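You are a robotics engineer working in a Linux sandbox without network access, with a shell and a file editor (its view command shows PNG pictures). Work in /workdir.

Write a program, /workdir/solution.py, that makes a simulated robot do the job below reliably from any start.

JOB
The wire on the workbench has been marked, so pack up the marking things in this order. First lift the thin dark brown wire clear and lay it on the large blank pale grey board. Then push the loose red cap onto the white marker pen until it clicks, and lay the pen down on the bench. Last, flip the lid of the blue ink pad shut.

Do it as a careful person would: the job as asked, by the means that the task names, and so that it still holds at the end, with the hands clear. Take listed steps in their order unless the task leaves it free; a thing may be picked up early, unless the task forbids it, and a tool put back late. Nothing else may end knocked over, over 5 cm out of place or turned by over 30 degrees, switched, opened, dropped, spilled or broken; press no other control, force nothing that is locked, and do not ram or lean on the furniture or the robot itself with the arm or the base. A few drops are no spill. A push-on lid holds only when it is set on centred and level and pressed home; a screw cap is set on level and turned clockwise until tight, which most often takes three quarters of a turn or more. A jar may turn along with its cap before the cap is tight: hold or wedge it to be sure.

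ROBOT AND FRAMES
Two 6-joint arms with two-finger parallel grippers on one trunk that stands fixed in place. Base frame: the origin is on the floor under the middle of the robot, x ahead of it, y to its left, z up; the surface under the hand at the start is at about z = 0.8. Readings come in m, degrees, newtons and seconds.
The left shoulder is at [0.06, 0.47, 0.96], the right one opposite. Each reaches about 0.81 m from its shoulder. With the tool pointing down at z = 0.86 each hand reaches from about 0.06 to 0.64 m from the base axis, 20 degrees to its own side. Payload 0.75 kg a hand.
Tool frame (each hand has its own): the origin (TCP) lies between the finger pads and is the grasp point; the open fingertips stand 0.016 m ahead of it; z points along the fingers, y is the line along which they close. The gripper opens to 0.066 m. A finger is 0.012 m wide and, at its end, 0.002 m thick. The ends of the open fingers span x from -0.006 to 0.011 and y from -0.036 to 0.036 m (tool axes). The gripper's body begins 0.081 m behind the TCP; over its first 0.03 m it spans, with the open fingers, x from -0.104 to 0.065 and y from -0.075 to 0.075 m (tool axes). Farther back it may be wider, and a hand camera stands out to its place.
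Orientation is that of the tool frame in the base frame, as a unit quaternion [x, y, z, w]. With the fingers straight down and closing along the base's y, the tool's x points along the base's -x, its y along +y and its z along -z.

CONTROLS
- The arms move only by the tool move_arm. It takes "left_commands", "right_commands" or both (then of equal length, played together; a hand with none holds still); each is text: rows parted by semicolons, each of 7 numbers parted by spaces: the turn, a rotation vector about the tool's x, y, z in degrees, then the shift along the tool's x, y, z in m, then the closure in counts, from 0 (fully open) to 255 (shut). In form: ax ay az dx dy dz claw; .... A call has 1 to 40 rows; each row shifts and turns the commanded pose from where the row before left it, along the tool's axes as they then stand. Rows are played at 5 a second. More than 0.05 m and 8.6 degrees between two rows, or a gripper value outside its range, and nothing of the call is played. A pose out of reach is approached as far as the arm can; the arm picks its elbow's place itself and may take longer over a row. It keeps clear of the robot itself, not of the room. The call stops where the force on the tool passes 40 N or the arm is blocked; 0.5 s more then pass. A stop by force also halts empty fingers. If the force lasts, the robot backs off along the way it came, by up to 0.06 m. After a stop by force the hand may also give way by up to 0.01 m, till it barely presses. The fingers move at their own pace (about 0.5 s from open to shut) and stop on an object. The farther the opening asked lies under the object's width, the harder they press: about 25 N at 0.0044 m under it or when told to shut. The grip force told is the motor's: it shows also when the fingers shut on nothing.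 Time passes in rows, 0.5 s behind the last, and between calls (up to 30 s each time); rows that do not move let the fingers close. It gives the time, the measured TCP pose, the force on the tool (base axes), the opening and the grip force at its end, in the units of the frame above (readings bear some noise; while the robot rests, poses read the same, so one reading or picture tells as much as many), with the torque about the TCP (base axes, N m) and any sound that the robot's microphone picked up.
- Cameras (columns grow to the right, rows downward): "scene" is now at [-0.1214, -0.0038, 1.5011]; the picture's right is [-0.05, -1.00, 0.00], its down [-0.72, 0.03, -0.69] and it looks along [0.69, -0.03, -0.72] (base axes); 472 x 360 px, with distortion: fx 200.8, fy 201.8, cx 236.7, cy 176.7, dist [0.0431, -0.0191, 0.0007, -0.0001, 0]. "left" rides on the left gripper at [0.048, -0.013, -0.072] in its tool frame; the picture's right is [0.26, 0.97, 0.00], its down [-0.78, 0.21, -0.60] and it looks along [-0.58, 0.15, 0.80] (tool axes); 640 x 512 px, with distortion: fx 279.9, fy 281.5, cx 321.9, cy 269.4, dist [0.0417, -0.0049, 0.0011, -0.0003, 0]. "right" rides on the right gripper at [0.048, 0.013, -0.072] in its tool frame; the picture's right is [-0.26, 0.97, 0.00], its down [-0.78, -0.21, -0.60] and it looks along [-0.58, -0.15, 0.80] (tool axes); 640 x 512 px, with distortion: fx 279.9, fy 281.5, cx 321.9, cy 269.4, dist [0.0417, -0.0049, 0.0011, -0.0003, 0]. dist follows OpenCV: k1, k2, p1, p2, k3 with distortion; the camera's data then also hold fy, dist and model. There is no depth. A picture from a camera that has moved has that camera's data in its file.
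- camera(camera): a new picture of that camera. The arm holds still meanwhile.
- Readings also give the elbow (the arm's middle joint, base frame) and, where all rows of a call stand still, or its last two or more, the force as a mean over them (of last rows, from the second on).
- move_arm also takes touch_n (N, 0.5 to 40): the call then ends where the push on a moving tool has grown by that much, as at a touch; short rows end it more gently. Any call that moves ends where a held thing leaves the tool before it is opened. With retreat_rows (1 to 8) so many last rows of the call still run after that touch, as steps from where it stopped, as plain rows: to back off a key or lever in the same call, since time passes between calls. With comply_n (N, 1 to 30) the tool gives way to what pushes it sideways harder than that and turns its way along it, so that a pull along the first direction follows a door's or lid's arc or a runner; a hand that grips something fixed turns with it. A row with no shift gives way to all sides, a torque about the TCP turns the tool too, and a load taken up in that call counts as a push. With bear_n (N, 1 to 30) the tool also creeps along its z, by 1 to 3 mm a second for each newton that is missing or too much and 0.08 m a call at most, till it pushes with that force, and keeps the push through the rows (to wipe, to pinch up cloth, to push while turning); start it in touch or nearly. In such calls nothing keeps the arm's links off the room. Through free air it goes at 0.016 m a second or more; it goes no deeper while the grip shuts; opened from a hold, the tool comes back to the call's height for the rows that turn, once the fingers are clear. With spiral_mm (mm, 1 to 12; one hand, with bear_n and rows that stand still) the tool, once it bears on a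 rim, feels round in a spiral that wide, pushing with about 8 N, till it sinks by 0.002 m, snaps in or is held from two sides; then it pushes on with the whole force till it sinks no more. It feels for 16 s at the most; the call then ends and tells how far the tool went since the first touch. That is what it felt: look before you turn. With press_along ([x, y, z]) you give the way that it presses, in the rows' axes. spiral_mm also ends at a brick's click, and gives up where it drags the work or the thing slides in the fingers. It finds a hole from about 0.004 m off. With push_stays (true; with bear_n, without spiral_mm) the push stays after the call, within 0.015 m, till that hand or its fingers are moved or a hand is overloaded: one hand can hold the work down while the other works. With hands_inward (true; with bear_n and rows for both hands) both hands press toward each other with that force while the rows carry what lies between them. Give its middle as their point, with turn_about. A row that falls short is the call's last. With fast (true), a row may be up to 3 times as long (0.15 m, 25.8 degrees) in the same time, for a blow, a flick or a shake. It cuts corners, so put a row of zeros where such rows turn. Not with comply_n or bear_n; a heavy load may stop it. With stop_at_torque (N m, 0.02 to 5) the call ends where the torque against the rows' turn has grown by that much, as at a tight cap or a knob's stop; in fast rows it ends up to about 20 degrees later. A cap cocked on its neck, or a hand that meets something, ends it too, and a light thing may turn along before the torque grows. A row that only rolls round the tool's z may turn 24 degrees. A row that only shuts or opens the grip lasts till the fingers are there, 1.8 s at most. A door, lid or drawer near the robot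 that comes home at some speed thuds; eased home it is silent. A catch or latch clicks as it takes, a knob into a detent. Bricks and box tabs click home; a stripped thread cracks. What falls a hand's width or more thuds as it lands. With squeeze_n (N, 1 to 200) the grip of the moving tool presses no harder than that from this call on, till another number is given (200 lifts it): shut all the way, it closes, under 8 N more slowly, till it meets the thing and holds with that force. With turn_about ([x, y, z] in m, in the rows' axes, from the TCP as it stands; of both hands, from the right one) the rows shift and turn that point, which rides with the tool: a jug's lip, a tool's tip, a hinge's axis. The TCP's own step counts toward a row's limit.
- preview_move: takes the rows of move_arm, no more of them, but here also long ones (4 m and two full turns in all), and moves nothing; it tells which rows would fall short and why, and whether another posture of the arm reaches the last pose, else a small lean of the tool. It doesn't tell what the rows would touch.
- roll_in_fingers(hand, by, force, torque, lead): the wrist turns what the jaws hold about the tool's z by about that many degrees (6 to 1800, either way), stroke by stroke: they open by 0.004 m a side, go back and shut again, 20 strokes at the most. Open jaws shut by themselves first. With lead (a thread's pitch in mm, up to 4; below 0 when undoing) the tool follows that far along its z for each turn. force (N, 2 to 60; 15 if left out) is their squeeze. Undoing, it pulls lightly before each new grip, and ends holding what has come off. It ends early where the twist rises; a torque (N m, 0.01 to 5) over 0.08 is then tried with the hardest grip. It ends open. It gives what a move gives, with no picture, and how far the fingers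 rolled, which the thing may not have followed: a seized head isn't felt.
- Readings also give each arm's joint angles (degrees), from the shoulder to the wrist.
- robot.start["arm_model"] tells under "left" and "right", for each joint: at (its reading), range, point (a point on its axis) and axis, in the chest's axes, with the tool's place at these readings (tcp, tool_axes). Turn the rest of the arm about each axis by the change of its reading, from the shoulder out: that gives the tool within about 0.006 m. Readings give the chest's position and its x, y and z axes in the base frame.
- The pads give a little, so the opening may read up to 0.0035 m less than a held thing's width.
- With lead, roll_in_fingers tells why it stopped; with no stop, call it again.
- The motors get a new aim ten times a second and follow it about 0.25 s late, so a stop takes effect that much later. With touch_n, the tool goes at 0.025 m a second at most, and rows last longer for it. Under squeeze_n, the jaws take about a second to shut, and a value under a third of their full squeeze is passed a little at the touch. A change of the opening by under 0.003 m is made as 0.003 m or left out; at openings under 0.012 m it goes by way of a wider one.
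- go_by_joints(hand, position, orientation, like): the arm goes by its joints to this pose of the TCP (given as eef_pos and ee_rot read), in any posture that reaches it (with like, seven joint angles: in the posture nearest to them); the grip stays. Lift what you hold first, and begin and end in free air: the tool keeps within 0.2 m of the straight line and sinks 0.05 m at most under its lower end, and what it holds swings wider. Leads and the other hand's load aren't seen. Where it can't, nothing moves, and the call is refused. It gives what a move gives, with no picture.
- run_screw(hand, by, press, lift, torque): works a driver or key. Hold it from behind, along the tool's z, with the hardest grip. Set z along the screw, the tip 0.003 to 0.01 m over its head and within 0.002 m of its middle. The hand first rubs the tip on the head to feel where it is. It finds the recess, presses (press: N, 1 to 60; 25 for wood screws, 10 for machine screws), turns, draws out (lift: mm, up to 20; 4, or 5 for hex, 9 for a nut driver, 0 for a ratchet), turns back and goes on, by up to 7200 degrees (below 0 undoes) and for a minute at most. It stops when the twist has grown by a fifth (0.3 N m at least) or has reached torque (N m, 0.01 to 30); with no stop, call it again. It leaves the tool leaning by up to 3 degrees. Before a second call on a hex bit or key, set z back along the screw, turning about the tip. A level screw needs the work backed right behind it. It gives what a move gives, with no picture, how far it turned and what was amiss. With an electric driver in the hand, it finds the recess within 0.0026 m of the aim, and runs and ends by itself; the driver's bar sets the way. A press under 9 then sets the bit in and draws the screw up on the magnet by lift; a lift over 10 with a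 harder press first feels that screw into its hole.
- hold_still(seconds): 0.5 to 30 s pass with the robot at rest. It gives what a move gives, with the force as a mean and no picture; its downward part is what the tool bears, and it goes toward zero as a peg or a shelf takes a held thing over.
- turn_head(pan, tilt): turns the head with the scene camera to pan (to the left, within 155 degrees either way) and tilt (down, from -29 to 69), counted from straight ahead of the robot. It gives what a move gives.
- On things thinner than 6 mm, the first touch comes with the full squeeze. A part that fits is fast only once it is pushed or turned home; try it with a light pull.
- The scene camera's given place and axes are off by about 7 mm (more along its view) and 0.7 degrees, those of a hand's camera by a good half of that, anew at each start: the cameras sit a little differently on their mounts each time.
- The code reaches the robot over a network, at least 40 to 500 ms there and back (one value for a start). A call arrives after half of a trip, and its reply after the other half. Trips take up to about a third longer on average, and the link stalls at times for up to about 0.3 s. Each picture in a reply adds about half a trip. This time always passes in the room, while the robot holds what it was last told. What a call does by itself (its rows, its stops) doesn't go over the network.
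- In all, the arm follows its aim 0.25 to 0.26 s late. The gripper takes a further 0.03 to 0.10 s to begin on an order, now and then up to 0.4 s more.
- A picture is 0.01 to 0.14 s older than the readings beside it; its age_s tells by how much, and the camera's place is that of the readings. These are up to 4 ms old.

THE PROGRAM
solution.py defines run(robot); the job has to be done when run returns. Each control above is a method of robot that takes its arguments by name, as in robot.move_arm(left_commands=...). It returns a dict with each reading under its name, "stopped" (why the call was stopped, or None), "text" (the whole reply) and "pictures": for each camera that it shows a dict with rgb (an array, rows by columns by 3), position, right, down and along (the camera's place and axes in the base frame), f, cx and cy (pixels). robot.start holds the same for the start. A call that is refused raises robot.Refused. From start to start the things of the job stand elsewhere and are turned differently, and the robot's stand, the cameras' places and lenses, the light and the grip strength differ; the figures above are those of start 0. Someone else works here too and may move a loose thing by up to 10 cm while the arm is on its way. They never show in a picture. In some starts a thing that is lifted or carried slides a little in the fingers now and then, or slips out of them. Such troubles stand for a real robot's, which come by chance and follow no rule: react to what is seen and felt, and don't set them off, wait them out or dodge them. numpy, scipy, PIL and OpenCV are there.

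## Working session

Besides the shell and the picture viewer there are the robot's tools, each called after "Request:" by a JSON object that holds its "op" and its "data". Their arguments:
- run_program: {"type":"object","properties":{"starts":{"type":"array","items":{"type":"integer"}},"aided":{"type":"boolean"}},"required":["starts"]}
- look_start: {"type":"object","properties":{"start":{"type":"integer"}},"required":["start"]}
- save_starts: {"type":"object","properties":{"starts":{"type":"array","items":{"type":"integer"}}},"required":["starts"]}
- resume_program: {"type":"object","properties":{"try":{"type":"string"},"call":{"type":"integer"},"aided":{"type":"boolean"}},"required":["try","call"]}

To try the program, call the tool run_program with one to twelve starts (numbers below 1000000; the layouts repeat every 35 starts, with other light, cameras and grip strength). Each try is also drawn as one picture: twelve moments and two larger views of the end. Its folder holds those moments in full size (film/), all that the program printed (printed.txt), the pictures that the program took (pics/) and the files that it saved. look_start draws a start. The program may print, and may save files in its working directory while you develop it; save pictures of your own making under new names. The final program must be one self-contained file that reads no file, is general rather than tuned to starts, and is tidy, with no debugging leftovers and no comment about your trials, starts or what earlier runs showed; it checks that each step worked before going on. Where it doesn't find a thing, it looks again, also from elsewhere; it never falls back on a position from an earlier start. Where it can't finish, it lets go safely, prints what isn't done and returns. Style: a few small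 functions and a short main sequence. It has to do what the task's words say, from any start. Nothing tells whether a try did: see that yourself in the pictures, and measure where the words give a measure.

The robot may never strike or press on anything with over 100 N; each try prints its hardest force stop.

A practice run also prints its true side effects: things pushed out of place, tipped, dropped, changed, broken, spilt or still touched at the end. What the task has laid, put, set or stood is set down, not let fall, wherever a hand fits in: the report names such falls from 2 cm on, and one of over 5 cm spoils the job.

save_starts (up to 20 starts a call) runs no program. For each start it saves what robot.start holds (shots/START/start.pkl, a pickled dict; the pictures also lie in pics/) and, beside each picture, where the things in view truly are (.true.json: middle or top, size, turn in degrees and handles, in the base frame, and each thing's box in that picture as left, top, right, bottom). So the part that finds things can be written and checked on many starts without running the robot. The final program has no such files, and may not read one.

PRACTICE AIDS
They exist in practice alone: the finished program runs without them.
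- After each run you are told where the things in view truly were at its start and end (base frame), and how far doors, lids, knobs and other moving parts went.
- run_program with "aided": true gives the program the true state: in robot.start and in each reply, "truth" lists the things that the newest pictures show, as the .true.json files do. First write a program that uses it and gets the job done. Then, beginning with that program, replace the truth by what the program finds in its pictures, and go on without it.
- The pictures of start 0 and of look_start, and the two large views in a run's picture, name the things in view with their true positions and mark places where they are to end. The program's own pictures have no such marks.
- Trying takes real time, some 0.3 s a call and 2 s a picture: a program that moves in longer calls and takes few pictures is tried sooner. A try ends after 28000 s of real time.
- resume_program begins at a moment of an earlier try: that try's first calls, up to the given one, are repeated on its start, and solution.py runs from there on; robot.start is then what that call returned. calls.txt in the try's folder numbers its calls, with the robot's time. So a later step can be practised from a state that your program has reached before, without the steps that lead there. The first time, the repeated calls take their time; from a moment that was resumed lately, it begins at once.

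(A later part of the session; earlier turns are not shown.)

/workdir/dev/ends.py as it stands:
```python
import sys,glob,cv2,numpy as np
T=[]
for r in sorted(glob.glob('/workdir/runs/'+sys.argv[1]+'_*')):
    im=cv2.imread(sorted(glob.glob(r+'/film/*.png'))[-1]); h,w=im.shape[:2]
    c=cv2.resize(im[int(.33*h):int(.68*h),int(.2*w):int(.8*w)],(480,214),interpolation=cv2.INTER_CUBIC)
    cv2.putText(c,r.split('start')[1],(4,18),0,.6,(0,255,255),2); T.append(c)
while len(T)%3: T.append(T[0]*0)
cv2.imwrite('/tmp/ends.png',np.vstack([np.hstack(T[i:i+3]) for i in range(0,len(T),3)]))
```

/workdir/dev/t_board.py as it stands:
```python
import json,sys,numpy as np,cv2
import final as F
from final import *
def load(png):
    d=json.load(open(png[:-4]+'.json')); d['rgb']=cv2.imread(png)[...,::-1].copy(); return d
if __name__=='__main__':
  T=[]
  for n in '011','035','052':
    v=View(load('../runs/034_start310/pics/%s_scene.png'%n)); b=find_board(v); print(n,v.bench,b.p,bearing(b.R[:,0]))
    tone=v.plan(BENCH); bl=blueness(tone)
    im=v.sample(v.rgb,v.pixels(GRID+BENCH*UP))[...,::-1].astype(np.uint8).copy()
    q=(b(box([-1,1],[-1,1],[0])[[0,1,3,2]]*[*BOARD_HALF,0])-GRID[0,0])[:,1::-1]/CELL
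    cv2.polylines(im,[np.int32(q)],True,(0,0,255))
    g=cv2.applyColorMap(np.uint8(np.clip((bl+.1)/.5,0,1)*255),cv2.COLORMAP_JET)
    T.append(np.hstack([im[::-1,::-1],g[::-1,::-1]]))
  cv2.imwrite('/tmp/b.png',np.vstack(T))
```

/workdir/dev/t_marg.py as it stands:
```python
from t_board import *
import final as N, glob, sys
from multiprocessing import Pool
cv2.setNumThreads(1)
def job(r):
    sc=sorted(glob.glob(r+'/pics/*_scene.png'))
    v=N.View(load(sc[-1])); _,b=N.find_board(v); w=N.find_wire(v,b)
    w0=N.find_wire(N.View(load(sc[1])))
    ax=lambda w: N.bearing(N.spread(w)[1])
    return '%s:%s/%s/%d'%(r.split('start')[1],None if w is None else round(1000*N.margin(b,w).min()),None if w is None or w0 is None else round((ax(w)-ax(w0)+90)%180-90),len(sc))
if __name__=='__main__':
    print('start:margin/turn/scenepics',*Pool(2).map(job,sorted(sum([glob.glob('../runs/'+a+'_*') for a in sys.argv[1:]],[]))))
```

Request:
{"op": "run_program", "data": {"starts": [384,385,386,387,388,389,390,391,392,393,394,395]}}

```text
start 384: the program ran to its end; ended at 217 s after 165 calls; force stops 0; side effects: none; picture: runs/058_start384/film.png
truly, at the start (base frame, m): brown wire middle [0.524, -0.032, 0.803]; blank backing board middle [0.42, 0.299, 0.801], turned 94.0 degrees; marker pen middle [0.299, -0.18, 0.809], turned -90.0 degrees; ink pad lid middle [0.454, -0.242, 0.84], turned to 110.1 degrees (shut 0.0, open 179.0); marker cap middle [0.33, -0.05, 0.82], turned -90.0 degrees; staple gun middle [0.426, -0.466, 0.811], turned -73.0 degrees; staple gun lever middle [0.382, -0.468, 0.811], turned to -0.0 degrees (shut 0.0, open 26.0); staple magazine middle [0.462, -0.486, 0.811], slid to 0.0003 (shut 0.0, open 0.09); board offcut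 middle [0.493, -0.483, 0.801], turned -90.0 degrees; magazine catch middle [0.456, -0.529, 0.811], turned to -0.0 degrees (shut 0.0, open 28.0); ink pad middle [0.454, -0.297, 0.807], turned 0.0 degrees; board offcut middle [0.419, -0.593, 0.776], turned -90.0 degrees; packing tape roll middle [0.411, -0.638, 0.799], turned -90.0 degrees; moulding chip middle [0.458, -0.625, 0.777], turned -90.0 degrees; staple box middle [0.563, -0.618, 0.789], turned 179.0 degrees; moulding length middle [0.665, -0.549, 0.782], turned -1.0 degrees
truly, at the end (base frame, m): brown wire middle [0.431, 0.311, 0.806]; blank backing board middle [0.42, 0.299, 0.801], turned 94.0 degrees; marker pen middle [0.324, -0.182, 0.809], turned -90.0 degrees; ink pad lid middle [0.454, -0.298, 0.814], turned to -0.0 degrees (shut 0.0, open 179.0); staple gun lever middle [0.382, -0.468, 0.811], turned to -0.0 degrees (shut 0.0, open 26.0); staple gun middle [0.426, -0.466, 0.811], turned -73.0 degrees; magazine catch middle [0.456, -0.529, 0.811], turned to -0.0 degrees (shut 0.0, open 28.0); staple magazine middle [0.462, -0.486, 0.811], slid to 0.0003 (shut 0.0, open 0.09); packing tape roll middle [0.411, -0.638, 0.799], turned -90.0 degrees; board offcut middle [0.419, -0.593, 0.776], turned -90.0 degrees; board offcut middle [0.493, -0.483, 0.801], turned -90.0 degrees; ink pad middle [0.454, -0.298, 0.807], turned 0.0 degrees; marker cap middle [0.27, -0.182, 0.809], turned 90.0 degrees; staple box middle [0.563, -0.618, 0.789], turned 179.0 degrees; foam board strip middle [0.463, -0.773, 0.777], turned -37.0 degrees; foam board strip middle [0.457, -0.789, 0.782], turned -37.0 degrees
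truly, parts that move: ink pad lid turns from 0 (shut) to 179 (open) degrees: 110.1 at the start, -0 to 110.1 on the way, -0 at the end; staple gun lever turns from 0 (shut) to 26 (open) degrees: -0 at the start, -0 to -0 on the way, -0 at the end; staple magazine slides from 0 (shut) to 90 (open) mm: 0.3 at the start, 0.3 to 0.3 on the way, 0.3 at the end; magazine catch turns from 0 (shut) to 28 (open) degrees: -0 at the start, -0 to -0 on the way, -0 at the end

start 385: the program ran to its end; ended at 218 s after 167 calls; force stops 0; side effects: none; picture: runs/058_start385/film.png
truly, at the start (base frame, m): brown wire middle [0.524, -0.032, 0.803]; blank backing board middle [0.574, 0.27, 0.801], turned 164.0 degrees; marker pen middle [0.299, -0.18, 0.809], turned -90.0 degrees; ink pad lid middle [0.427, -0.219, 0.84], turned to 110.1 degrees (shut 0.0, open 179.0); staple gun middle [0.426, -0.466, 0.811], turned -73.0 degrees; marker cap middle [0.33, -0.05, 0.82], turned -90.0 degrees; staple gun lever middle [0.382, -0.468, 0.811], turned to -0.0 degrees (shut 0.0, open 26.0); ink pad middle [0.426, -0.273, 0.807], turned -1.0 degrees; staple magazine middle [0.462, -0.486, 0.811], slid to 0.0003 (shut 0.0, open 0.09); board offcut middle [0.493, -0.483, 0.801], turned -90.0 degrees; magazine catch middle [0.456, -0.529, 0.811], turned to -0.0 degrees (shut 0.0, open 28.0); board offcut middle [0.419, -0.593, 0.776], turned -90.0 degrees; packing tape roll middle [0.411, -0.638, 0.799], turned -90.0 degrees; moulding chip middle [0.458, -0.625, 0.777], turned -90.0 degrees; staple box middle [0.563, -0.618, 0.789], turned 179.0 degrees; moulding length middle [0.665, -0.549, 0.782], turned -1.0 degrees
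truly, at the end (base frame, m): brown wire middle [0.556, 0.281, 0.806]; blank backing board middle [0.574, 0.277, 0.801], turned 164.0 degrees; marker pen middle [0.318, -0.165, 0.809], turned -77.0 degrees; ink pad lid middle [0.425, -0.276, 0.814], turned to -0.0 degrees (shut 0.0, open 179.0); staple gun lever middle [0.382, -0.468, 0.811], turned to -0.0 degrees (shut 0.0, open 26.0); staple gun middle [0.426, -0.466, 0.811], turned -73.0 degrees; magazine catch middle [0.456, -0.529, 0.811], turned to -0.0 degrees (shut 0.0, open 28.0); staple magazine middle [0.462, -0.486, 0.811], slid to 0.0003 (shut 0.0, open 0.09); packing tape roll middle [0.411, -0.638, 0.799], turned -90.0 degrees; board offcut middle [0.419, -0.593, 0.776], turned -90.0 degrees; board offcut middle [0.493, -0.483, 0.801], turned -90.0 degrees; ink pad middle [0.425, -0.276, 0.807], turned -1.0 degrees; staple box middle [0.563, -0.618, 0.789], turned 179.0 degrees; marker cap middle [0.265, -0.177, 0.809], turned 103.0 degrees; foam board strip middle [0.463, -0.773, 0.777], turned -37.0 degrees; foam board strip middle [0.457, -0.789, 0.782], turned -37.0 degrees
truly, parts that move: ink pad lid turns from 0 (shut) to 179 (open) degrees: 110.1 at the start, -0 to 110.1 on the way, -0 at the end; staple gun lever turns from 0 (shut) to 26 (open) degrees: -0 at the start, -0 to -0 on the way, -0 at the end; staple magazine slides from 0 (shut) to 90 (open) mm: 0.3 at the start, 0.3 to 0.3 on the way, 0.3 at the end; magazine catch turns from 0 (shut) to 28 (open) degrees: -0 at the start, -0 to -0 on the way, -0 at the end

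start 386: the program ran to its end; ended at 286 s after 174 calls; force stops 0; side effects: none; picture: runs/058_start386/film.png
truly, at the start (base frame, m): brown wire middle [0.524, -0.032, 0.803]; blank backing board middle [0.41, 0.256, 0.801], turned -159.0 degrees; marker pen middle [0.299, -0.18, 0.809], turned -90.0 degrees; ink pad lid middle [0.583, -0.218, 0.84], turned to 110.1 degrees (shut 0.0, open 179.0); marker cap middle [0.33, -0.05, 0.82], turned -90.0 degrees; ink pad middle [0.553, -0.264, 0.807], turned -33.0 degrees; staple gun middle [0.426, -0.466, 0.811], turned -73.0 degrees; staple gun lever middle [0.382, -0.468, 0.811], turned to -0.0 degrees (shut 0.0, open 26.0); staple magazine middle [0.462, -0.486, 0.811], slid to 0.0003 (shut 0.0, open 0.09); magazine catch middle [0.456, -0.529, 0.811], turned to -0.0 degrees (shut 0.0, open 28.0); board offcut middle [0.419, -0.593, 0.776], turned -90.0 degrees
truly, at the end (base frame, m): brown wire middle [0.404, 0.253, 0.806]; blank backing board middle [0.41, 0.256, 0.801], turned -159.0 degrees; marker pen middle [0.326, -0.178, 0.809], turned -90.0 degrees; ink pad lid middle [0.546, -0.269, 0.814], turned to -0.0 degrees (shut 0.0, open 179.0); staple gun lever middle [0.382, -0.468, 0.811], turned to -0.0 degrees (shut 0.0, open 26.0); staple gun middle [0.426, -0.466, 0.811], turned -73.0 degrees; magazine catch middle [0.456, -0.529, 0.811], turned to -0.0 degrees (shut 0.0, open 28.0); staple magazine middle [0.462, -0.486, 0.811], slid to 0.0003 (shut 0.0, open 0.09); packing tape roll middle [0.411, -0.638, 0.799], turned -90.0 degrees; board offcut middle [0.419, -0.593, 0.776], turned -90.0 degrees; board offcut middle [0.493, -0.483, 0.801], turned -90.0 degrees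; staple box middle [0.563, -0.618, 0.789], turned 179.0 degrees; marker cap middle [0.272, -0.177, 0.809], turned 90.0 degrees; foam board strip middle [0.463, -0.773, 0.777], turned -37.0 degrees; ink pad middle [0.546, -0.269, 0.807], turned -31.0 degrees; foam board strip middle [0.457, -0.789, 0.782], turned -37.0 degrees
truly, parts that move: ink pad lid turns from 0 (shut) to 179 (open) degrees: 110.1 at the start, -0 to 110.1 on the way, -0 at the end; staple gun lever turns from 0 (shut) to 26 (open) degrees: -0 at the start, -0 to -0 on the way, -0 at the end; staple magazine slides from 0 (shut) to 90 (open) mm: 0.3 at the start, 0.3 to 0.3 on the way, 0.3 at the end; magazine catch turns from 0 (shut) to 28 (open) degrees: -0 at the start, -0 to -0 on the way, -0 at the end

start 387: the program ran to its end; ended at 312 s after 191 calls; force stops 0; side effects: none; picture: runs/058_start387/film.png
truly, at the start (base frame, m): brown wire middle [0.575, 0.018, 0.804]; blank backing board middle [0.527, 0.292, 0.801], turned 42.0 degrees; marker pen middle [0.349, -0.13, 0.809], turned -90.0 degrees; ink pad lid middle [0.513, -0.09, 0.84], turned to 110.1 degrees (shut 0.0, open 179.0); marker cap middle [0.38, 0.0, 0.82], turned -90.0 degrees; ink pad middle [0.564, -0.108, 0.807], turned 70.0 degrees; staple gun middle [0.476, -0.416, 0.811], turned -73.0 degrees; staple gun lever middle [0.432, -0.418, 0.811], turned to -0.0 degrees (shut 0.0, open 26.0); magazine catch middle [0.506, -0.479, 0.811], turned to -0.0 degrees (shut 0.0, open 28.0)
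truly, at the end (base frame, m): brown wire middle [0.529, 0.286, 0.806]; blank backing board middle [0.52, 0.298, 0.801], turned 42.0 degrees; marker pen middle [0.376, -0.126, 0.809], turned -90.0 degrees; ink pad lid middle [0.564, -0.11, 0.814], turned to -0.0 degrees (shut 0.0, open 179.0); staple gun lever middle [0.432, -0.418, 0.811], turned to -0.0 degrees (shut 0.0, open 26.0); packing tape roll middle [0.461, -0.588, 0.799], turned -90.0 degrees; staple gun middle [0.476, -0.416, 0.811], turned -73.0 degrees; magazine catch middle [0.506, -0.479, 0.811], turned to -0.0 degrees (shut 0.0, open 28.0); board offcut middle [0.469, -0.543, 0.776], turned -90.0 degrees; staple magazine middle [0.512, -0.436, 0.811], slid to 0.0003 (shut 0.0, open 0.09); board offcut middle [0.543, -0.433, 0.801], turned -90.0 degrees; foam board strip middle [0.472, -0.76, 0.782], turned -37.0 degrees; foam board strip middle [0.513, -0.723, 0.777], turned -37.0 degrees; foam board strip middle [0.507, -0.739, 0.782], turned -37.0 degrees; mug middle [0.154, -0.774, 0.745], turned 175.0 degrees; staple box middle [0.613, -0.568, 0.789], turned 179.0 degrees
truly, parts that move: ink pad lid turns from 0 (shut) to 179 (open) degrees: 110.1 at the start, -0 to 110.1 on the way, -0 at the end; staple gun lever turns from 0 (shut) to 26 (open) degrees: -0 at the start, -0 to -0 on the way, -0 at the end; magazine catch turns from 0 (shut) to 28 (open) degrees: -0 at the start, -0 to -0 on the way, -0 at the end; staple magazine slides from 0 (shut) to 90 (open) mm: 0.3 at the start, 0.3 to 0.3 on the way, 0.3 at the end

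start 388: the program ran to its end; ended at 245 s after 166 calls; force stops 0; side effects: none; picture: runs/058_start388/film.png
truly, at the start (base frame, m): brown wire middle [0.524, -0.032, 0.803]; blank backing board middle [0.503, 0.234, 0.801], turned -158.0 degrees; marker pen middle [0.299, -0.18, 0.809], turned -90.0 degrees; ink pad lid middle [0.624, -0.306, 0.84], turned to 110.1 degrees (shut 0.0, open 179.0); marker cap middle [0.33, -0.05, 0.82], turned -90.0 degrees; staple gun middle [0.426, -0.466, 0.811], turned -73.0 degrees; staple gun lever middle [0.382, -0.468, 0.811], turned to -0.0 degrees (shut 0.0, open 26.0); magazine catch middle [0.456, -0.529, 0.811], turned to -0.0 degrees (shut 0.0, open 28.0); ink pad middle [0.6, -0.355, 0.807], turned -26.0 degrees; board offcut middle [0.419, -0.593, 0.776], turned -90.0 degrees; packing tape roll middle [0.411, -0.638, 0.799], turned -90.0 degrees
truly, at the end (base frame, m): brown wire middle [0.489, 0.231, 0.806]; blank backing board middle [0.5, 0.239, 0.801], turned -158.0 degrees; marker pen middle [0.327, -0.184, 0.809], turned 89.0 degrees; ink pad lid middle [0.594, -0.358, 0.814], turned to -0.0 degrees (shut 0.0, open 179.0); staple gun lever middle [0.382, -0.468, 0.811], turned to -0.0 degrees (shut 0.0, open 26.0); staple gun middle [0.426, -0.466, 0.811], turned -73.0 degrees; magazine catch middle [0.456, -0.529, 0.811], turned to -0.0 degrees (shut 0.0, open 28.0); staple magazine middle [0.462, -0.486, 0.811], slid to 0.0003 (shut 0.0, open 0.09); packing tape roll middle [0.411, -0.638, 0.799], turned -90.0 degrees; board offcut middle [0.419, -0.593, 0.776], turned -90.0 degrees; board offcut middle [0.493, -0.483, 0.801], turned -90.0 degrees; marker cap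 middle [0.273, -0.183, 0.809], turned 89.0 degrees; staple box middle [0.563, -0.618, 0.789], turned 179.0 degrees; ink pad middle [0.594, -0.358, 0.807], turned -25.0 degrees; foam board strip middle [0.463, -0.773, 0.777], turned -37.0 degrees; foam board strip middle [0.457, -0.789, 0.782], turned -37.0 degrees
truly, parts that move: ink pad lid turns from 0 (shut) to 179 (open) degrees: 110.1 at the start, -0 to 110.1 on the way, -0 at the end; staple gun lever turns from 0 (shut) to 26 (open) degrees: -0 at the start, -0 to -0 on the way, -0 at the end; magazine catch turns from 0 (shut) to 28 (open) degrees: -0 at the start, -0 to -0 on the way, -0 at the end; staple magazine slides from 0 (shut) to 90 (open) mm: 0.3 at the start, 0.3 to 0.3 on the way, 0.3 at the end

start 389: the program ran to its end; ended at 250 s after 173 calls; force stops 0; side effects: none; picture: runs/058_start389/film.png
truly, at the start (base frame, m): brown wire middle [0.524, -0.032, 0.803]; blank backing board middle [0.583, 0.23, 0.801], turned 176.0 degrees; marker pen middle [0.299, -0.18, 0.809], turned -90.0 degrees; ink pad lid middle [0.547, -0.354, 0.84], turned to 110.1 degrees (shut 0.0, open 179.0); marker cap middle [0.33, -0.05, 0.82], turned -90.0 degrees; staple gun middle [0.426, -0.466, 0.811], turned -73.0 degrees; staple gun lever middle [0.382, -0.468, 0.811], turned to -0.0 degrees (shut 0.0, open 26.0); staple magazine middle [0.462, -0.486, 0.811], slid to 0.0003 (shut 0.0, open 0.09); board offcut middle [0.493, -0.483, 0.801], turned -90.0 degrees; magazine catch middle [0.456, -0.529, 0.811], turned to -0.0 degrees (shut 0.0, open 28.0); ink pad middle [0.58, -0.398, 0.807], turned 37.0 degrees; board offcut middle [0.419, -0.593, 0.776], turned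 -90.0 degrees; packing tape roll middle [0.411, -0.638, 0.799], turned -90.0 degrees; moulding chip middle [0.458, -0.625, 0.777], turned -90.0 degrees; staple box middle [0.563, -0.618, 0.789], turned 179.0 degrees; moulding length middle [0.665, -0.549, 0.782], turned -1.0 degrees
truly, at the end (base frame, m): brown wire middle [0.562, 0.233, 0.806]; blank backing board middle [0.581, 0.23, 0.801], turned 176.0 degrees; marker pen middle [0.323, -0.176, 0.809], turned -90.0 degrees; ink pad lid middle [0.578, -0.399, 0.814], turned to -0.0 degrees (shut 0.0, open 179.0); staple gun lever middle [0.382, -0.468, 0.811], turned to -0.0 degrees (shut 0.0, open 26.0); staple gun middle [0.426, -0.466, 0.811], turned -73.0 degrees; magazine catch middle [0.456, -0.529, 0.811], turned to -0.0 degrees (shut 0.0, open 28.0); staple magazine middle [0.462, -0.486, 0.811], slid to 0.0003 (shut 0.0, open 0.09); packing tape roll middle [0.411, -0.638, 0.799], turned -90.0 degrees; board offcut middle [0.419, -0.593, 0.776], turned -90.0 degrees; board offcut middle [0.493, -0.483, 0.801], turned -90.0 degrees; ink pad middle [0.578, -0.399, 0.807], turned 36.0 degrees; staple box middle [0.563, -0.618, 0.789], turned 179.0 degrees; marker cap middle [0.269, -0.177, 0.809], turned 90.0 degrees; foam board strip middle [0.463, -0.773, 0.777], turned -37.0 degrees; foam board strip middle [0.457, -0.789, 0.782], turned -37.0 degrees
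truly, parts that move: ink pad lid turns from 0 (shut) to 179 (open) degrees: 110.1 at the start, -0 to 110.1 on the way, -0 at the end; staple gun lever turns from 0 (shut) to 26 (open) degrees: -0 at the start, -0 to -0 on the way, -0 at the end; staple magazine slides from 0 (shut) to 90 (open) mm: 0.3 at the start, 0.3 to 0.3 on the way, 0.3 at the end; magazine catch turns from 0 (shut) to 28 (open) degrees: -0 at the start, -0 to -0 on the way, -0 at the end

start 390: the program ran to its end; ended at 259 s after 172 calls; force stops 0; side effects: none; picture: runs/058_start390/film.png
truly, at the start (base frame, m): brown wire middle [0.574, -0.032, 0.803]; blank backing board middle [0.59, 0.268, 0.801], turned -105.0 degrees; marker pen middle [0.349, -0.18, 0.809], turned -90.0 degrees; ink pad lid middle [0.54, -0.284, 0.84], turned to 110.1 degrees (shut 0.0, open 179.0); marker cap middle [0.38, -0.05, 0.82], turned -90.0 degrees; staple gun lever middle [0.432, -0.468, 0.811], turned to -0.0 degrees (shut 0.0, open 26.0); staple gun middle [0.476, -0.466, 0.811], turned -73.0 degrees; ink pad middle [0.594, -0.276, 0.807], turned 98.0 degrees; magazine catch middle [0.506, -0.529, 0.811], turned to -0.0 degrees (shut 0.0, open 28.0)
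truly, at the end (base frame, m): brown wire middle [0.605, 0.288, 0.806]; blank backing board middle [0.598, 0.265, 0.801], turned -105.0 degrees; marker pen middle [0.376, -0.174, 0.809], turned -90.0 degrees; ink pad lid middle [0.593, -0.277, 0.814], turned to -0.0 degrees (shut 0.0, open 179.0); staple gun lever middle [0.432, -0.468, 0.811], turned to -0.0 degrees (shut 0.0, open 26.0); staple gun middle [0.476, -0.466, 0.811], turned -73.0 degrees; magazine catch middle [0.506, -0.529, 0.811], turned to -0.0 degrees (shut 0.0, open 28.0); staple magazine middle [0.512, -0.486, 0.811], slid to 0.0003 (shut 0.0, open 0.09); packing tape roll middle [0.461, -0.638, 0.799], turned -90.0 degrees; board offcut middle [0.469, -0.593, 0.776], turned -90.0 degrees; board offcut middle [0.543, -0.483, 0.801], turned -90.0 degrees; marker cap middle [0.322, -0.174, 0.809], turned 90.0 degrees; staple box middle [0.613, -0.618, 0.789], turned 179.0 degrees; foam board strip middle [0.513, -0.773, 0.777], turned -37.0 degrees; foam board strip middle [0.472, -0.81, 0.782], turned -37.0 degrees; ink pad middle [0.593, -0.277, 0.807], turned 98.0 degrees
truly, parts that move: ink pad lid turns from 0 (shut) to 179 (open) degrees: 110.1 at the start, -0 to 110.1 on the way, -0 at the end; staple gun lever turns from 0 (shut) to 26 (open) degrees: -0 at the start, -0 to -0 on the way, -0 at the end; magazine catch turns from 0 (shut) to 28 (open) degrees: -0 at the start, -0 to -0 on the way, -0 at the end; staple magazine slides from 0 (shut) to 90 (open) mm: 0.3 at the start, 0.3 to 0.3 on the way, 0.3 at the end

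start 391: the program ran to its end; ended at 228 s after 173 calls; force stops 0; side effects: none; picture: runs/058_start391/film.png
truly, at the start (base frame, m): brown wire middle [0.524, -0.032, 0.803]; blank backing board middle [0.56, 0.272, 0.801], turned -83.0 degrees; marker pen middle [0.299, -0.18, 0.809], turned -90.0 degrees; ink pad lid middle [0.457, -0.341, 0.84], turned to 110.1 degrees (shut 0.0, open 179.0); marker cap middle [0.33, -0.05, 0.82], turned -90.0 degrees; ink pad middle [0.484, -0.293, 0.807], turned 151.0 degrees; staple gun middle [0.426, -0.466, 0.811], turned -73.0 degrees; staple gun lever middle [0.382, -0.468, 0.811], turned to -0.0 degrees (shut 0.0, open 26.0); staple magazine middle [0.462, -0.486, 0.811], slid to 0.0003 (shut 0.0, open 0.09); board offcut middle [0.493, -0.483, 0.801], turned -90.0 degrees; magazine catch middle [0.456, -0.529, 0.811], turned to -0.0 degrees (shut 0.0, open 28.0); board offcut middle [0.419, -0.593, 0.776], turned -90.0 degrees; packing tape roll middle [0.411, -0.638, 0.799], turned -90.0 degrees; moulding chip middle [0.458, -0.625, 0.777], turned -90.0 degrees; staple box middle [0.563, -0.618, 0.789], turned 179.0 degrees; moulding length middle [0.665, -0.549, 0.782], turned -1.0 degrees
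truly, at the end (base frame, m): brown wire middle [0.563, 0.295, 0.806]; blank backing board middle [0.551, 0.271, 0.801], turned -83.0 degrees; marker pen middle [0.323, -0.183, 0.809], turned -90.0 degrees; ink pad lid middle [0.484, -0.292, 0.814], turned to -0.0 degrees (shut 0.0, open 179.0); staple gun lever middle [0.382, -0.468, 0.811], turned to -0.0 degrees (shut 0.0, open 26.0); staple gun middle [0.426, -0.466, 0.811], turned -73.0 degrees; magazine catch middle [0.456, -0.529, 0.811], turned to -0.0 degrees (shut 0.0, open 28.0); staple magazine middle [0.462, -0.486, 0.811], slid to 0.0003 (shut 0.0, open 0.09); packing tape roll middle [0.411, -0.638, 0.799], turned -90.0 degrees; board offcut middle [0.419, -0.593, 0.776], turned -90.0 degrees; board offcut middle [0.493, -0.483, 0.801], turned -90.0 degrees; ink pad middle [0.484, -0.292, 0.807], turned 151.0 degrees; marker cap middle [0.269, -0.182, 0.809], turned 90.0 degrees; staple box middle [0.563, -0.618, 0.789], turned 179.0 degrees; foam board strip middle [0.463, -0.773, 0.777], turned -37.0 degrees; foam board strip middle [0.457, -0.789, 0.782], turned -37.0 degrees
truly, parts that move: ink pad lid turns from 0 (shut) to 179 (open) degrees: 110.1 at the start, -0 to 110.1 on the way, -0 at the end; staple gun lever turns from 0 (shut) to 26 (open) degrees: -0 at the start, -0 to -0 on the way, -0 at the end; staple magazine slides from 0 (shut) to 90 (open) mm: 0.3 at the start, 0.3 to 0.3 on the way, 0.3 at the end; magazine catch turns from 0 (shut) to 28 (open) degrees: -0 at the start, -0 to -0 on the way, -0 at the end

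start 392: the program ran to its end; ended at 271 s after 164 calls; force stops 0; side effects: none; picture: runs/058_start392/film.png
truly, at the start (base frame, m): brown wire middle [0.524, 0.018, 0.803]; blank backing board middle [0.638, 0.284, 0.801], turned -110.0 degrees; marker pen middle [0.299, -0.13, 0.809], turned -90.0 degrees; ink pad lid middle [0.556, -0.223, 0.84], turned to 110.1 degrees (shut 0.0, open 179.0); marker cap middle [0.33, 0.0, 0.82], turned -90.0 degrees; staple gun middle [0.426, -0.416, 0.811], turned -73.0 degrees; staple gun lever middle [0.382, -0.418, 0.811], turned to -0.0 degrees (shut 0.0, open 26.0); staple magazine middle [0.462, -0.436, 0.811], slid to 0.0003 (shut 0.0, open 0.09); ink pad middle [0.599, -0.257, 0.807], turned 51.0 degrees; magazine catch middle [0.456, -0.479, 0.811], turned to -0.0 degrees (shut 0.0, open 28.0); board offcut middle [0.419, -0.543, 0.776], turned -90.0 degrees; packing tape roll middle [0.411, -0.588, 0.799], turned -90.0 degrees; moulding chip middle [0.458, -0.575, 0.777], turned -90.0 degrees; staple box middle [0.563, -0.568, 0.789], turned 179.0 degrees; moulding length middle [0.665, -0.499, 0.782], turned -1.0 degrees
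truly, at the end (base frame, m): brown wire middle [0.631, 0.298, 0.806]; blank backing board middle [0.639, 0.289, 0.801], turned -110.0 degrees; marker pen middle [0.321, -0.132, 0.809], turned -90.0 degrees; ink pad lid middle [0.599, -0.258, 0.814], turned to -0.0 degrees (shut 0.0, open 179.0); staple gun lever middle [0.382, -0.418, 0.811], turned to -0.0 degrees (shut 0.0, open 26.0); packing tape roll middle [0.411, -0.588, 0.799], turned -90.0 degrees; staple gun middle [0.426, -0.416, 0.811], turned -73.0 degrees; magazine catch middle [0.456, -0.479, 0.811], turned to -0.0 degrees (shut 0.0, open 28.0); board offcut middle [0.419, -0.543, 0.776], turned -90.0 degrees; staple magazine middle [0.462, -0.436, 0.811], slid to 0.0003 (shut 0.0, open 0.09); board offcut middle [0.493, -0.433, 0.801], turned -90.0 degrees; staple box middle [0.563, -0.568, 0.789], turned 179.0 degrees; foam board strip middle [0.463, -0.723, 0.777], turned -37.0 degrees; foam board strip middle [0.422, -0.76, 0.782], turned -37.0 degrees; foam board strip middle [0.457, -0.739, 0.782], turned -37.0 degrees; foam board strip middle [0.443, -0.758, 0.777], turned -37.0 degrees
truly, parts that move: ink pad lid turns from 0 (shut) to 179 (open) degrees: 110.1 at the start, -0 to 110.1 on the way, -0 at the end; staple gun lever turns from 0 (shut) to 26 (open) degrees: -0 at the start, -0 to -0 on the way, -0 at the end; staple magazine slides from 0 (shut) to 90 (open) mm: 0.3 at the start, 0.3 to 0.3 on the way, 0.3 at the end; magazine catch turns from 0 (shut) to 28 (open) degrees: -0 at the start, -0 to -0 on the way, -0 at the end

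start 393: the program ran to its end; ended at 224 s after 172 calls; force stops 0; side effects: none; picture: runs/058_start393/film.png
truly, at the start (base frame, m): brown wire middle [0.524, -0.032, 0.803]; blank backing board middle [0.617, 0.273, 0.801], turned 33.0 degrees; marker pen middle [0.299, -0.18, 0.809], turned -90.0 degrees; ink pad lid middle [0.519, -0.375, 0.84], turned to 110.1 degrees (shut 0.0, open 179.0); marker cap middle [0.33, -0.05, 0.82], turned -90.0 degrees; staple gun middle [0.426, -0.466, 0.811], turned -73.0 degrees; staple gun lever middle [0.382, -0.468, 0.811], turned to -0.0 degrees (shut 0.0, open 26.0); staple magazine middle [0.462, -0.486, 0.811], slid to 0.0003 (shut 0.0, open 0.09); magazine catch middle [0.456, -0.529, 0.811], turned to -0.0 degrees (shut 0.0, open 28.0); board offcut middle [0.493, -0.483, 0.801], turned -90.0 degrees; ink pad middle [0.573, -0.376, 0.807], turned 88.0 degrees; board offcut middle [0.419, -0.593, 0.776], turned -90.0 degrees; packing tape roll middle [0.411, -0.638, 0.799], turned -90.0 degrees; moulding chip middle [0.458, -0.625, 0.777], turned -90.0 degrees; staple box middle [0.563, -0.618, 0.789], turned 179.0 degrees; moulding length middle [0.665, -0.549, 0.782], turned -1.0 degrees
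truly, at the end (base frame, m): brown wire middle [0.62, 0.249, 0.806]; blank backing board middle [0.62, 0.268, 0.801], turned 32.0 degrees; marker pen middle [0.32, -0.182, 0.809], turned -91.0 degrees; ink pad lid middle [0.572, -0.377, 0.814], turned to -0.0 degrees (shut 0.0, open 179.0); staple gun lever middle [0.382, -0.468, 0.811], turned to -0.0 degrees (shut 0.0, open 26.0); staple gun middle [0.426, -0.466, 0.811], turned -73.0 degrees; magazine catch middle [0.456, -0.529, 0.811], turned to -0.0 degrees (shut 0.0, open 28.0); staple magazine middle [0.462, -0.486, 0.811], slid to 0.0003 (shut 0.0, open 0.09); packing tape roll middle [0.411, -0.638, 0.799], turned -90.0 degrees; board offcut middle [0.419, -0.593, 0.776], turned -90.0 degrees; board offcut middle [0.493, -0.483, 0.801], turned -90.0 degrees; staple box middle [0.563, -0.618, 0.789], turned 179.0 degrees; ink pad middle [0.572, -0.377, 0.807], turned 89.0 degrees; marker cap middle [0.266, -0.181, 0.809], turned 89.0 degrees; foam board strip middle [0.463, -0.773, 0.777], turned -37.0 degrees; foam board strip middle [0.457, -0.789, 0.782], turned -37.0 degrees
truly, parts that move: ink pad lid turns from 0 (shut) to 179 (open) degrees: 110.1 at the start, -0 to 110.1 on the way, -0 at the end; staple gun lever turns from 0 (shut) to 26 (open) degrees: -0 at the start, -0 to -0 on the way, -0 at the end; staple magazine slides from 0 (shut) to 90 (open) mm: 0.3 at the start, 0.3 to 0.3 on the way, 0.3 at the end; magazine catch turns from 0 (shut) to 28 (open) degrees: -0 at the start, -0 to -0 on the way, -0 at the end

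start 394: the program ran to its end; ended at 232 s after 193 calls; force stops 0; side effects: none; picture: runs/058_start394/film.png
truly, at the start (base frame, m): brown wire middle [0.524, -0.032, 0.803]; blank backing board middle [0.582, 0.289, 0.801], turned 67.0 degrees; marker pen middle [0.299, -0.18, 0.809], turned -90.0 degrees; ink pad lid middle [0.435, -0.253, 0.84], turned to 110.1 degrees (shut 0.0, open 179.0); marker cap middle [0.33, -0.05, 0.82], turned -90.0 degrees; ink pad middle [0.486, -0.234, 0.807], turned 110.0 degrees; staple gun middle [0.426, -0.466, 0.811], turned -73.0 degrees; staple gun lever middle [0.382, -0.468, 0.811], turned to -0.0 degrees (shut 0.0, open 26.0); staple magazine middle [0.462, -0.486, 0.811], slid to 0.0003 (shut 0.0, open 0.09)
truly, at the end (base frame, m): brown wire middle [0.601, 0.308, 0.806]; blank backing board middle [0.59, 0.286, 0.801], turned 67.0 degrees; marker pen middle [0.321, -0.173, 0.809], turned -90.0 degrees; ink pad lid middle [0.487, -0.234, 0.814], turned to -0.0 degrees (shut 0.0, open 179.0); staple gun lever middle [0.382, -0.468, 0.811], turned to -0.0 degrees (shut 0.0, open 26.0); staple gun middle [0.426, -0.466, 0.811], turned -73.0 degrees; magazine catch middle [0.456, -0.529, 0.811], turned to -0.0 degrees (shut 0.0, open 28.0); staple magazine middle [0.462, -0.486, 0.811], slid to 0.0003 (shut 0.0, open 0.09); packing tape roll middle [0.411, -0.638, 0.799], turned -90.0 degrees; board offcut middle [0.419, -0.593, 0.776], turned -90.0 degrees; board offcut middle [0.493, -0.483, 0.801], turned -90.0 degrees; staple box middle [0.563, -0.618, 0.789], turned 179.0 degrees; marker cap middle [0.267, -0.173, 0.809], turned 90.0 degrees; ink pad middle [0.487, -0.234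, 0.807], turned 110.0 degrees; foam board strip middle [0.463, -0.773, 0.777], turned -37.0 degrees; foam board strip middle [0.457, -0.789, 0.782], turned -37.0 degrees
truly, parts that move: ink pad lid turns from 0 (shut) to 179 (open) degrees: 110.1 at the start, -0 to 110.1 on the way, -0 at the end; staple gun lever turns from 0 (shut) to 26 (open) degrees: -0 at the start, -0 to -0 on the way, -0 at the end; staple magazine slides from 0 (shut) to 90 (open) mm: 0.3 at the start, 0.3 to 0.3 on the way, 0.3 at the end; magazine catch turns from 0 (shut) to 28 (open) degrees: -0 at the start, -0 to -0 on the way, -0 at the end

start 395: the program ran to its end; ended at 218 s after 168 calls; force stops 0; side effects: none; picture: runs/058_start395/film.png
truly, at the start (base frame, m): brown wire middle [0.574, -0.032, 0.803]; blank backing board middle [0.486, 0.28, 0.801], turned 109.0 degrees; marker pen middle [0.349, -0.18, 0.809], turned -90.0 degrees; ink pad lid middle [0.452, -0.14, 0.84], turned to 110.1 degrees (shut 0.0, open 179.0); marker cap middle [0.38, -0.05, 0.82], turned -90.0 degrees; ink pad middle [0.504, -0.124, 0.807], turned 107.0 degrees; staple gun middle [0.476, -0.466, 0.811], turned -73.0 degrees; staple gun lever middle [0.432, -0.468, 0.811], turned to -0.0 degrees (shut 0.0, open 26.0); staple magazine middle [0.512, -0.486, 0.811], slid to 0.0003 (shut 0.0, open 0.09); magazine catch middle [0.506, -0.529, 0.811], turned to -0.0 degrees (shut 0.0, open 28.0)
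truly, at the end (base frame, m): brown wire middle [0.486, 0.309, 0.806]; blank backing board middle [0.486, 0.28, 0.801], turned 109.0 degrees; marker pen middle [0.352, -0.176, 0.809], turned -90.0 degrees; ink pad lid middle [0.504, -0.126, 0.814], turned to -0.0 degrees (shut 0.0, open 179.0); staple gun lever middle [0.432, -0.468, 0.811], turned to -0.0 degrees (shut 0.0, open 26.0); staple gun middle [0.476, -0.466, 0.811], turned -73.0 degrees; magazine catch middle [0.506, -0.529, 0.811], turned to -0.0 degrees (shut 0.0, open 28.0); staple magazine middle [0.512, -0.486, 0.811], slid to 0.0003 (shut 0.0, open 0.09); packing tape roll middle [0.461, -0.638, 0.799], turned -90.0 degrees; board offcut middle [0.469, -0.593, 0.776], turned -90.0 degrees; board offcut middle [0.543, -0.483, 0.801], turned -90.0 degrees; marker cap middle [0.298, -0.176, 0.809], turned 90.0 degrees; board offcut middle [0.137, -0.695, 0.701], turned -90.0 degrees; moulding offcut middle [0.091, -0.691, 0.704], turned -171.0 degrees; staple box middle [0.613, -0.618, 0.789], turned 179.0 degrees; foam board strip middle [0.513, -0.773, 0.777], turned -37.0 degrees
truly, parts that move: ink pad lid turns from 0 (shut) to 179 (open) degrees: 110.1 at the start, -0 to 110.1 on the way, -0 at the end; staple gun lever turns from 0 (shut) to 26 (open) degrees: -0 at the start, -0 to -0 on the way, -0 at the end; staple magazine slides from 0 (shut) to 90 (open) mm: 0.3 at the start, 0.3 to 0.3 on the way, 0.3 at the end; magazine catch turns from 0 (shut) to 28 (open) degrees: -0 at the start, -0 to -0 on the way, -0 at the end
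```

```bash
cd /workdir; cmp solution.py dev/final.py && echo same; python3 dev/ends.py 058; cd dev; python3 t_marg.py 058
```

```text
same
start:margin/turn/scenepics 384:47/-46/10 385:41/87/10 386:36/-54/10 387:56/-57/10 388:38/-56/10 389:54/89/10 390:49/-65/10 391:30/9/10 392:34/65/10 393:45/-50/10 394:53/-66/10 395:45/18/10
```

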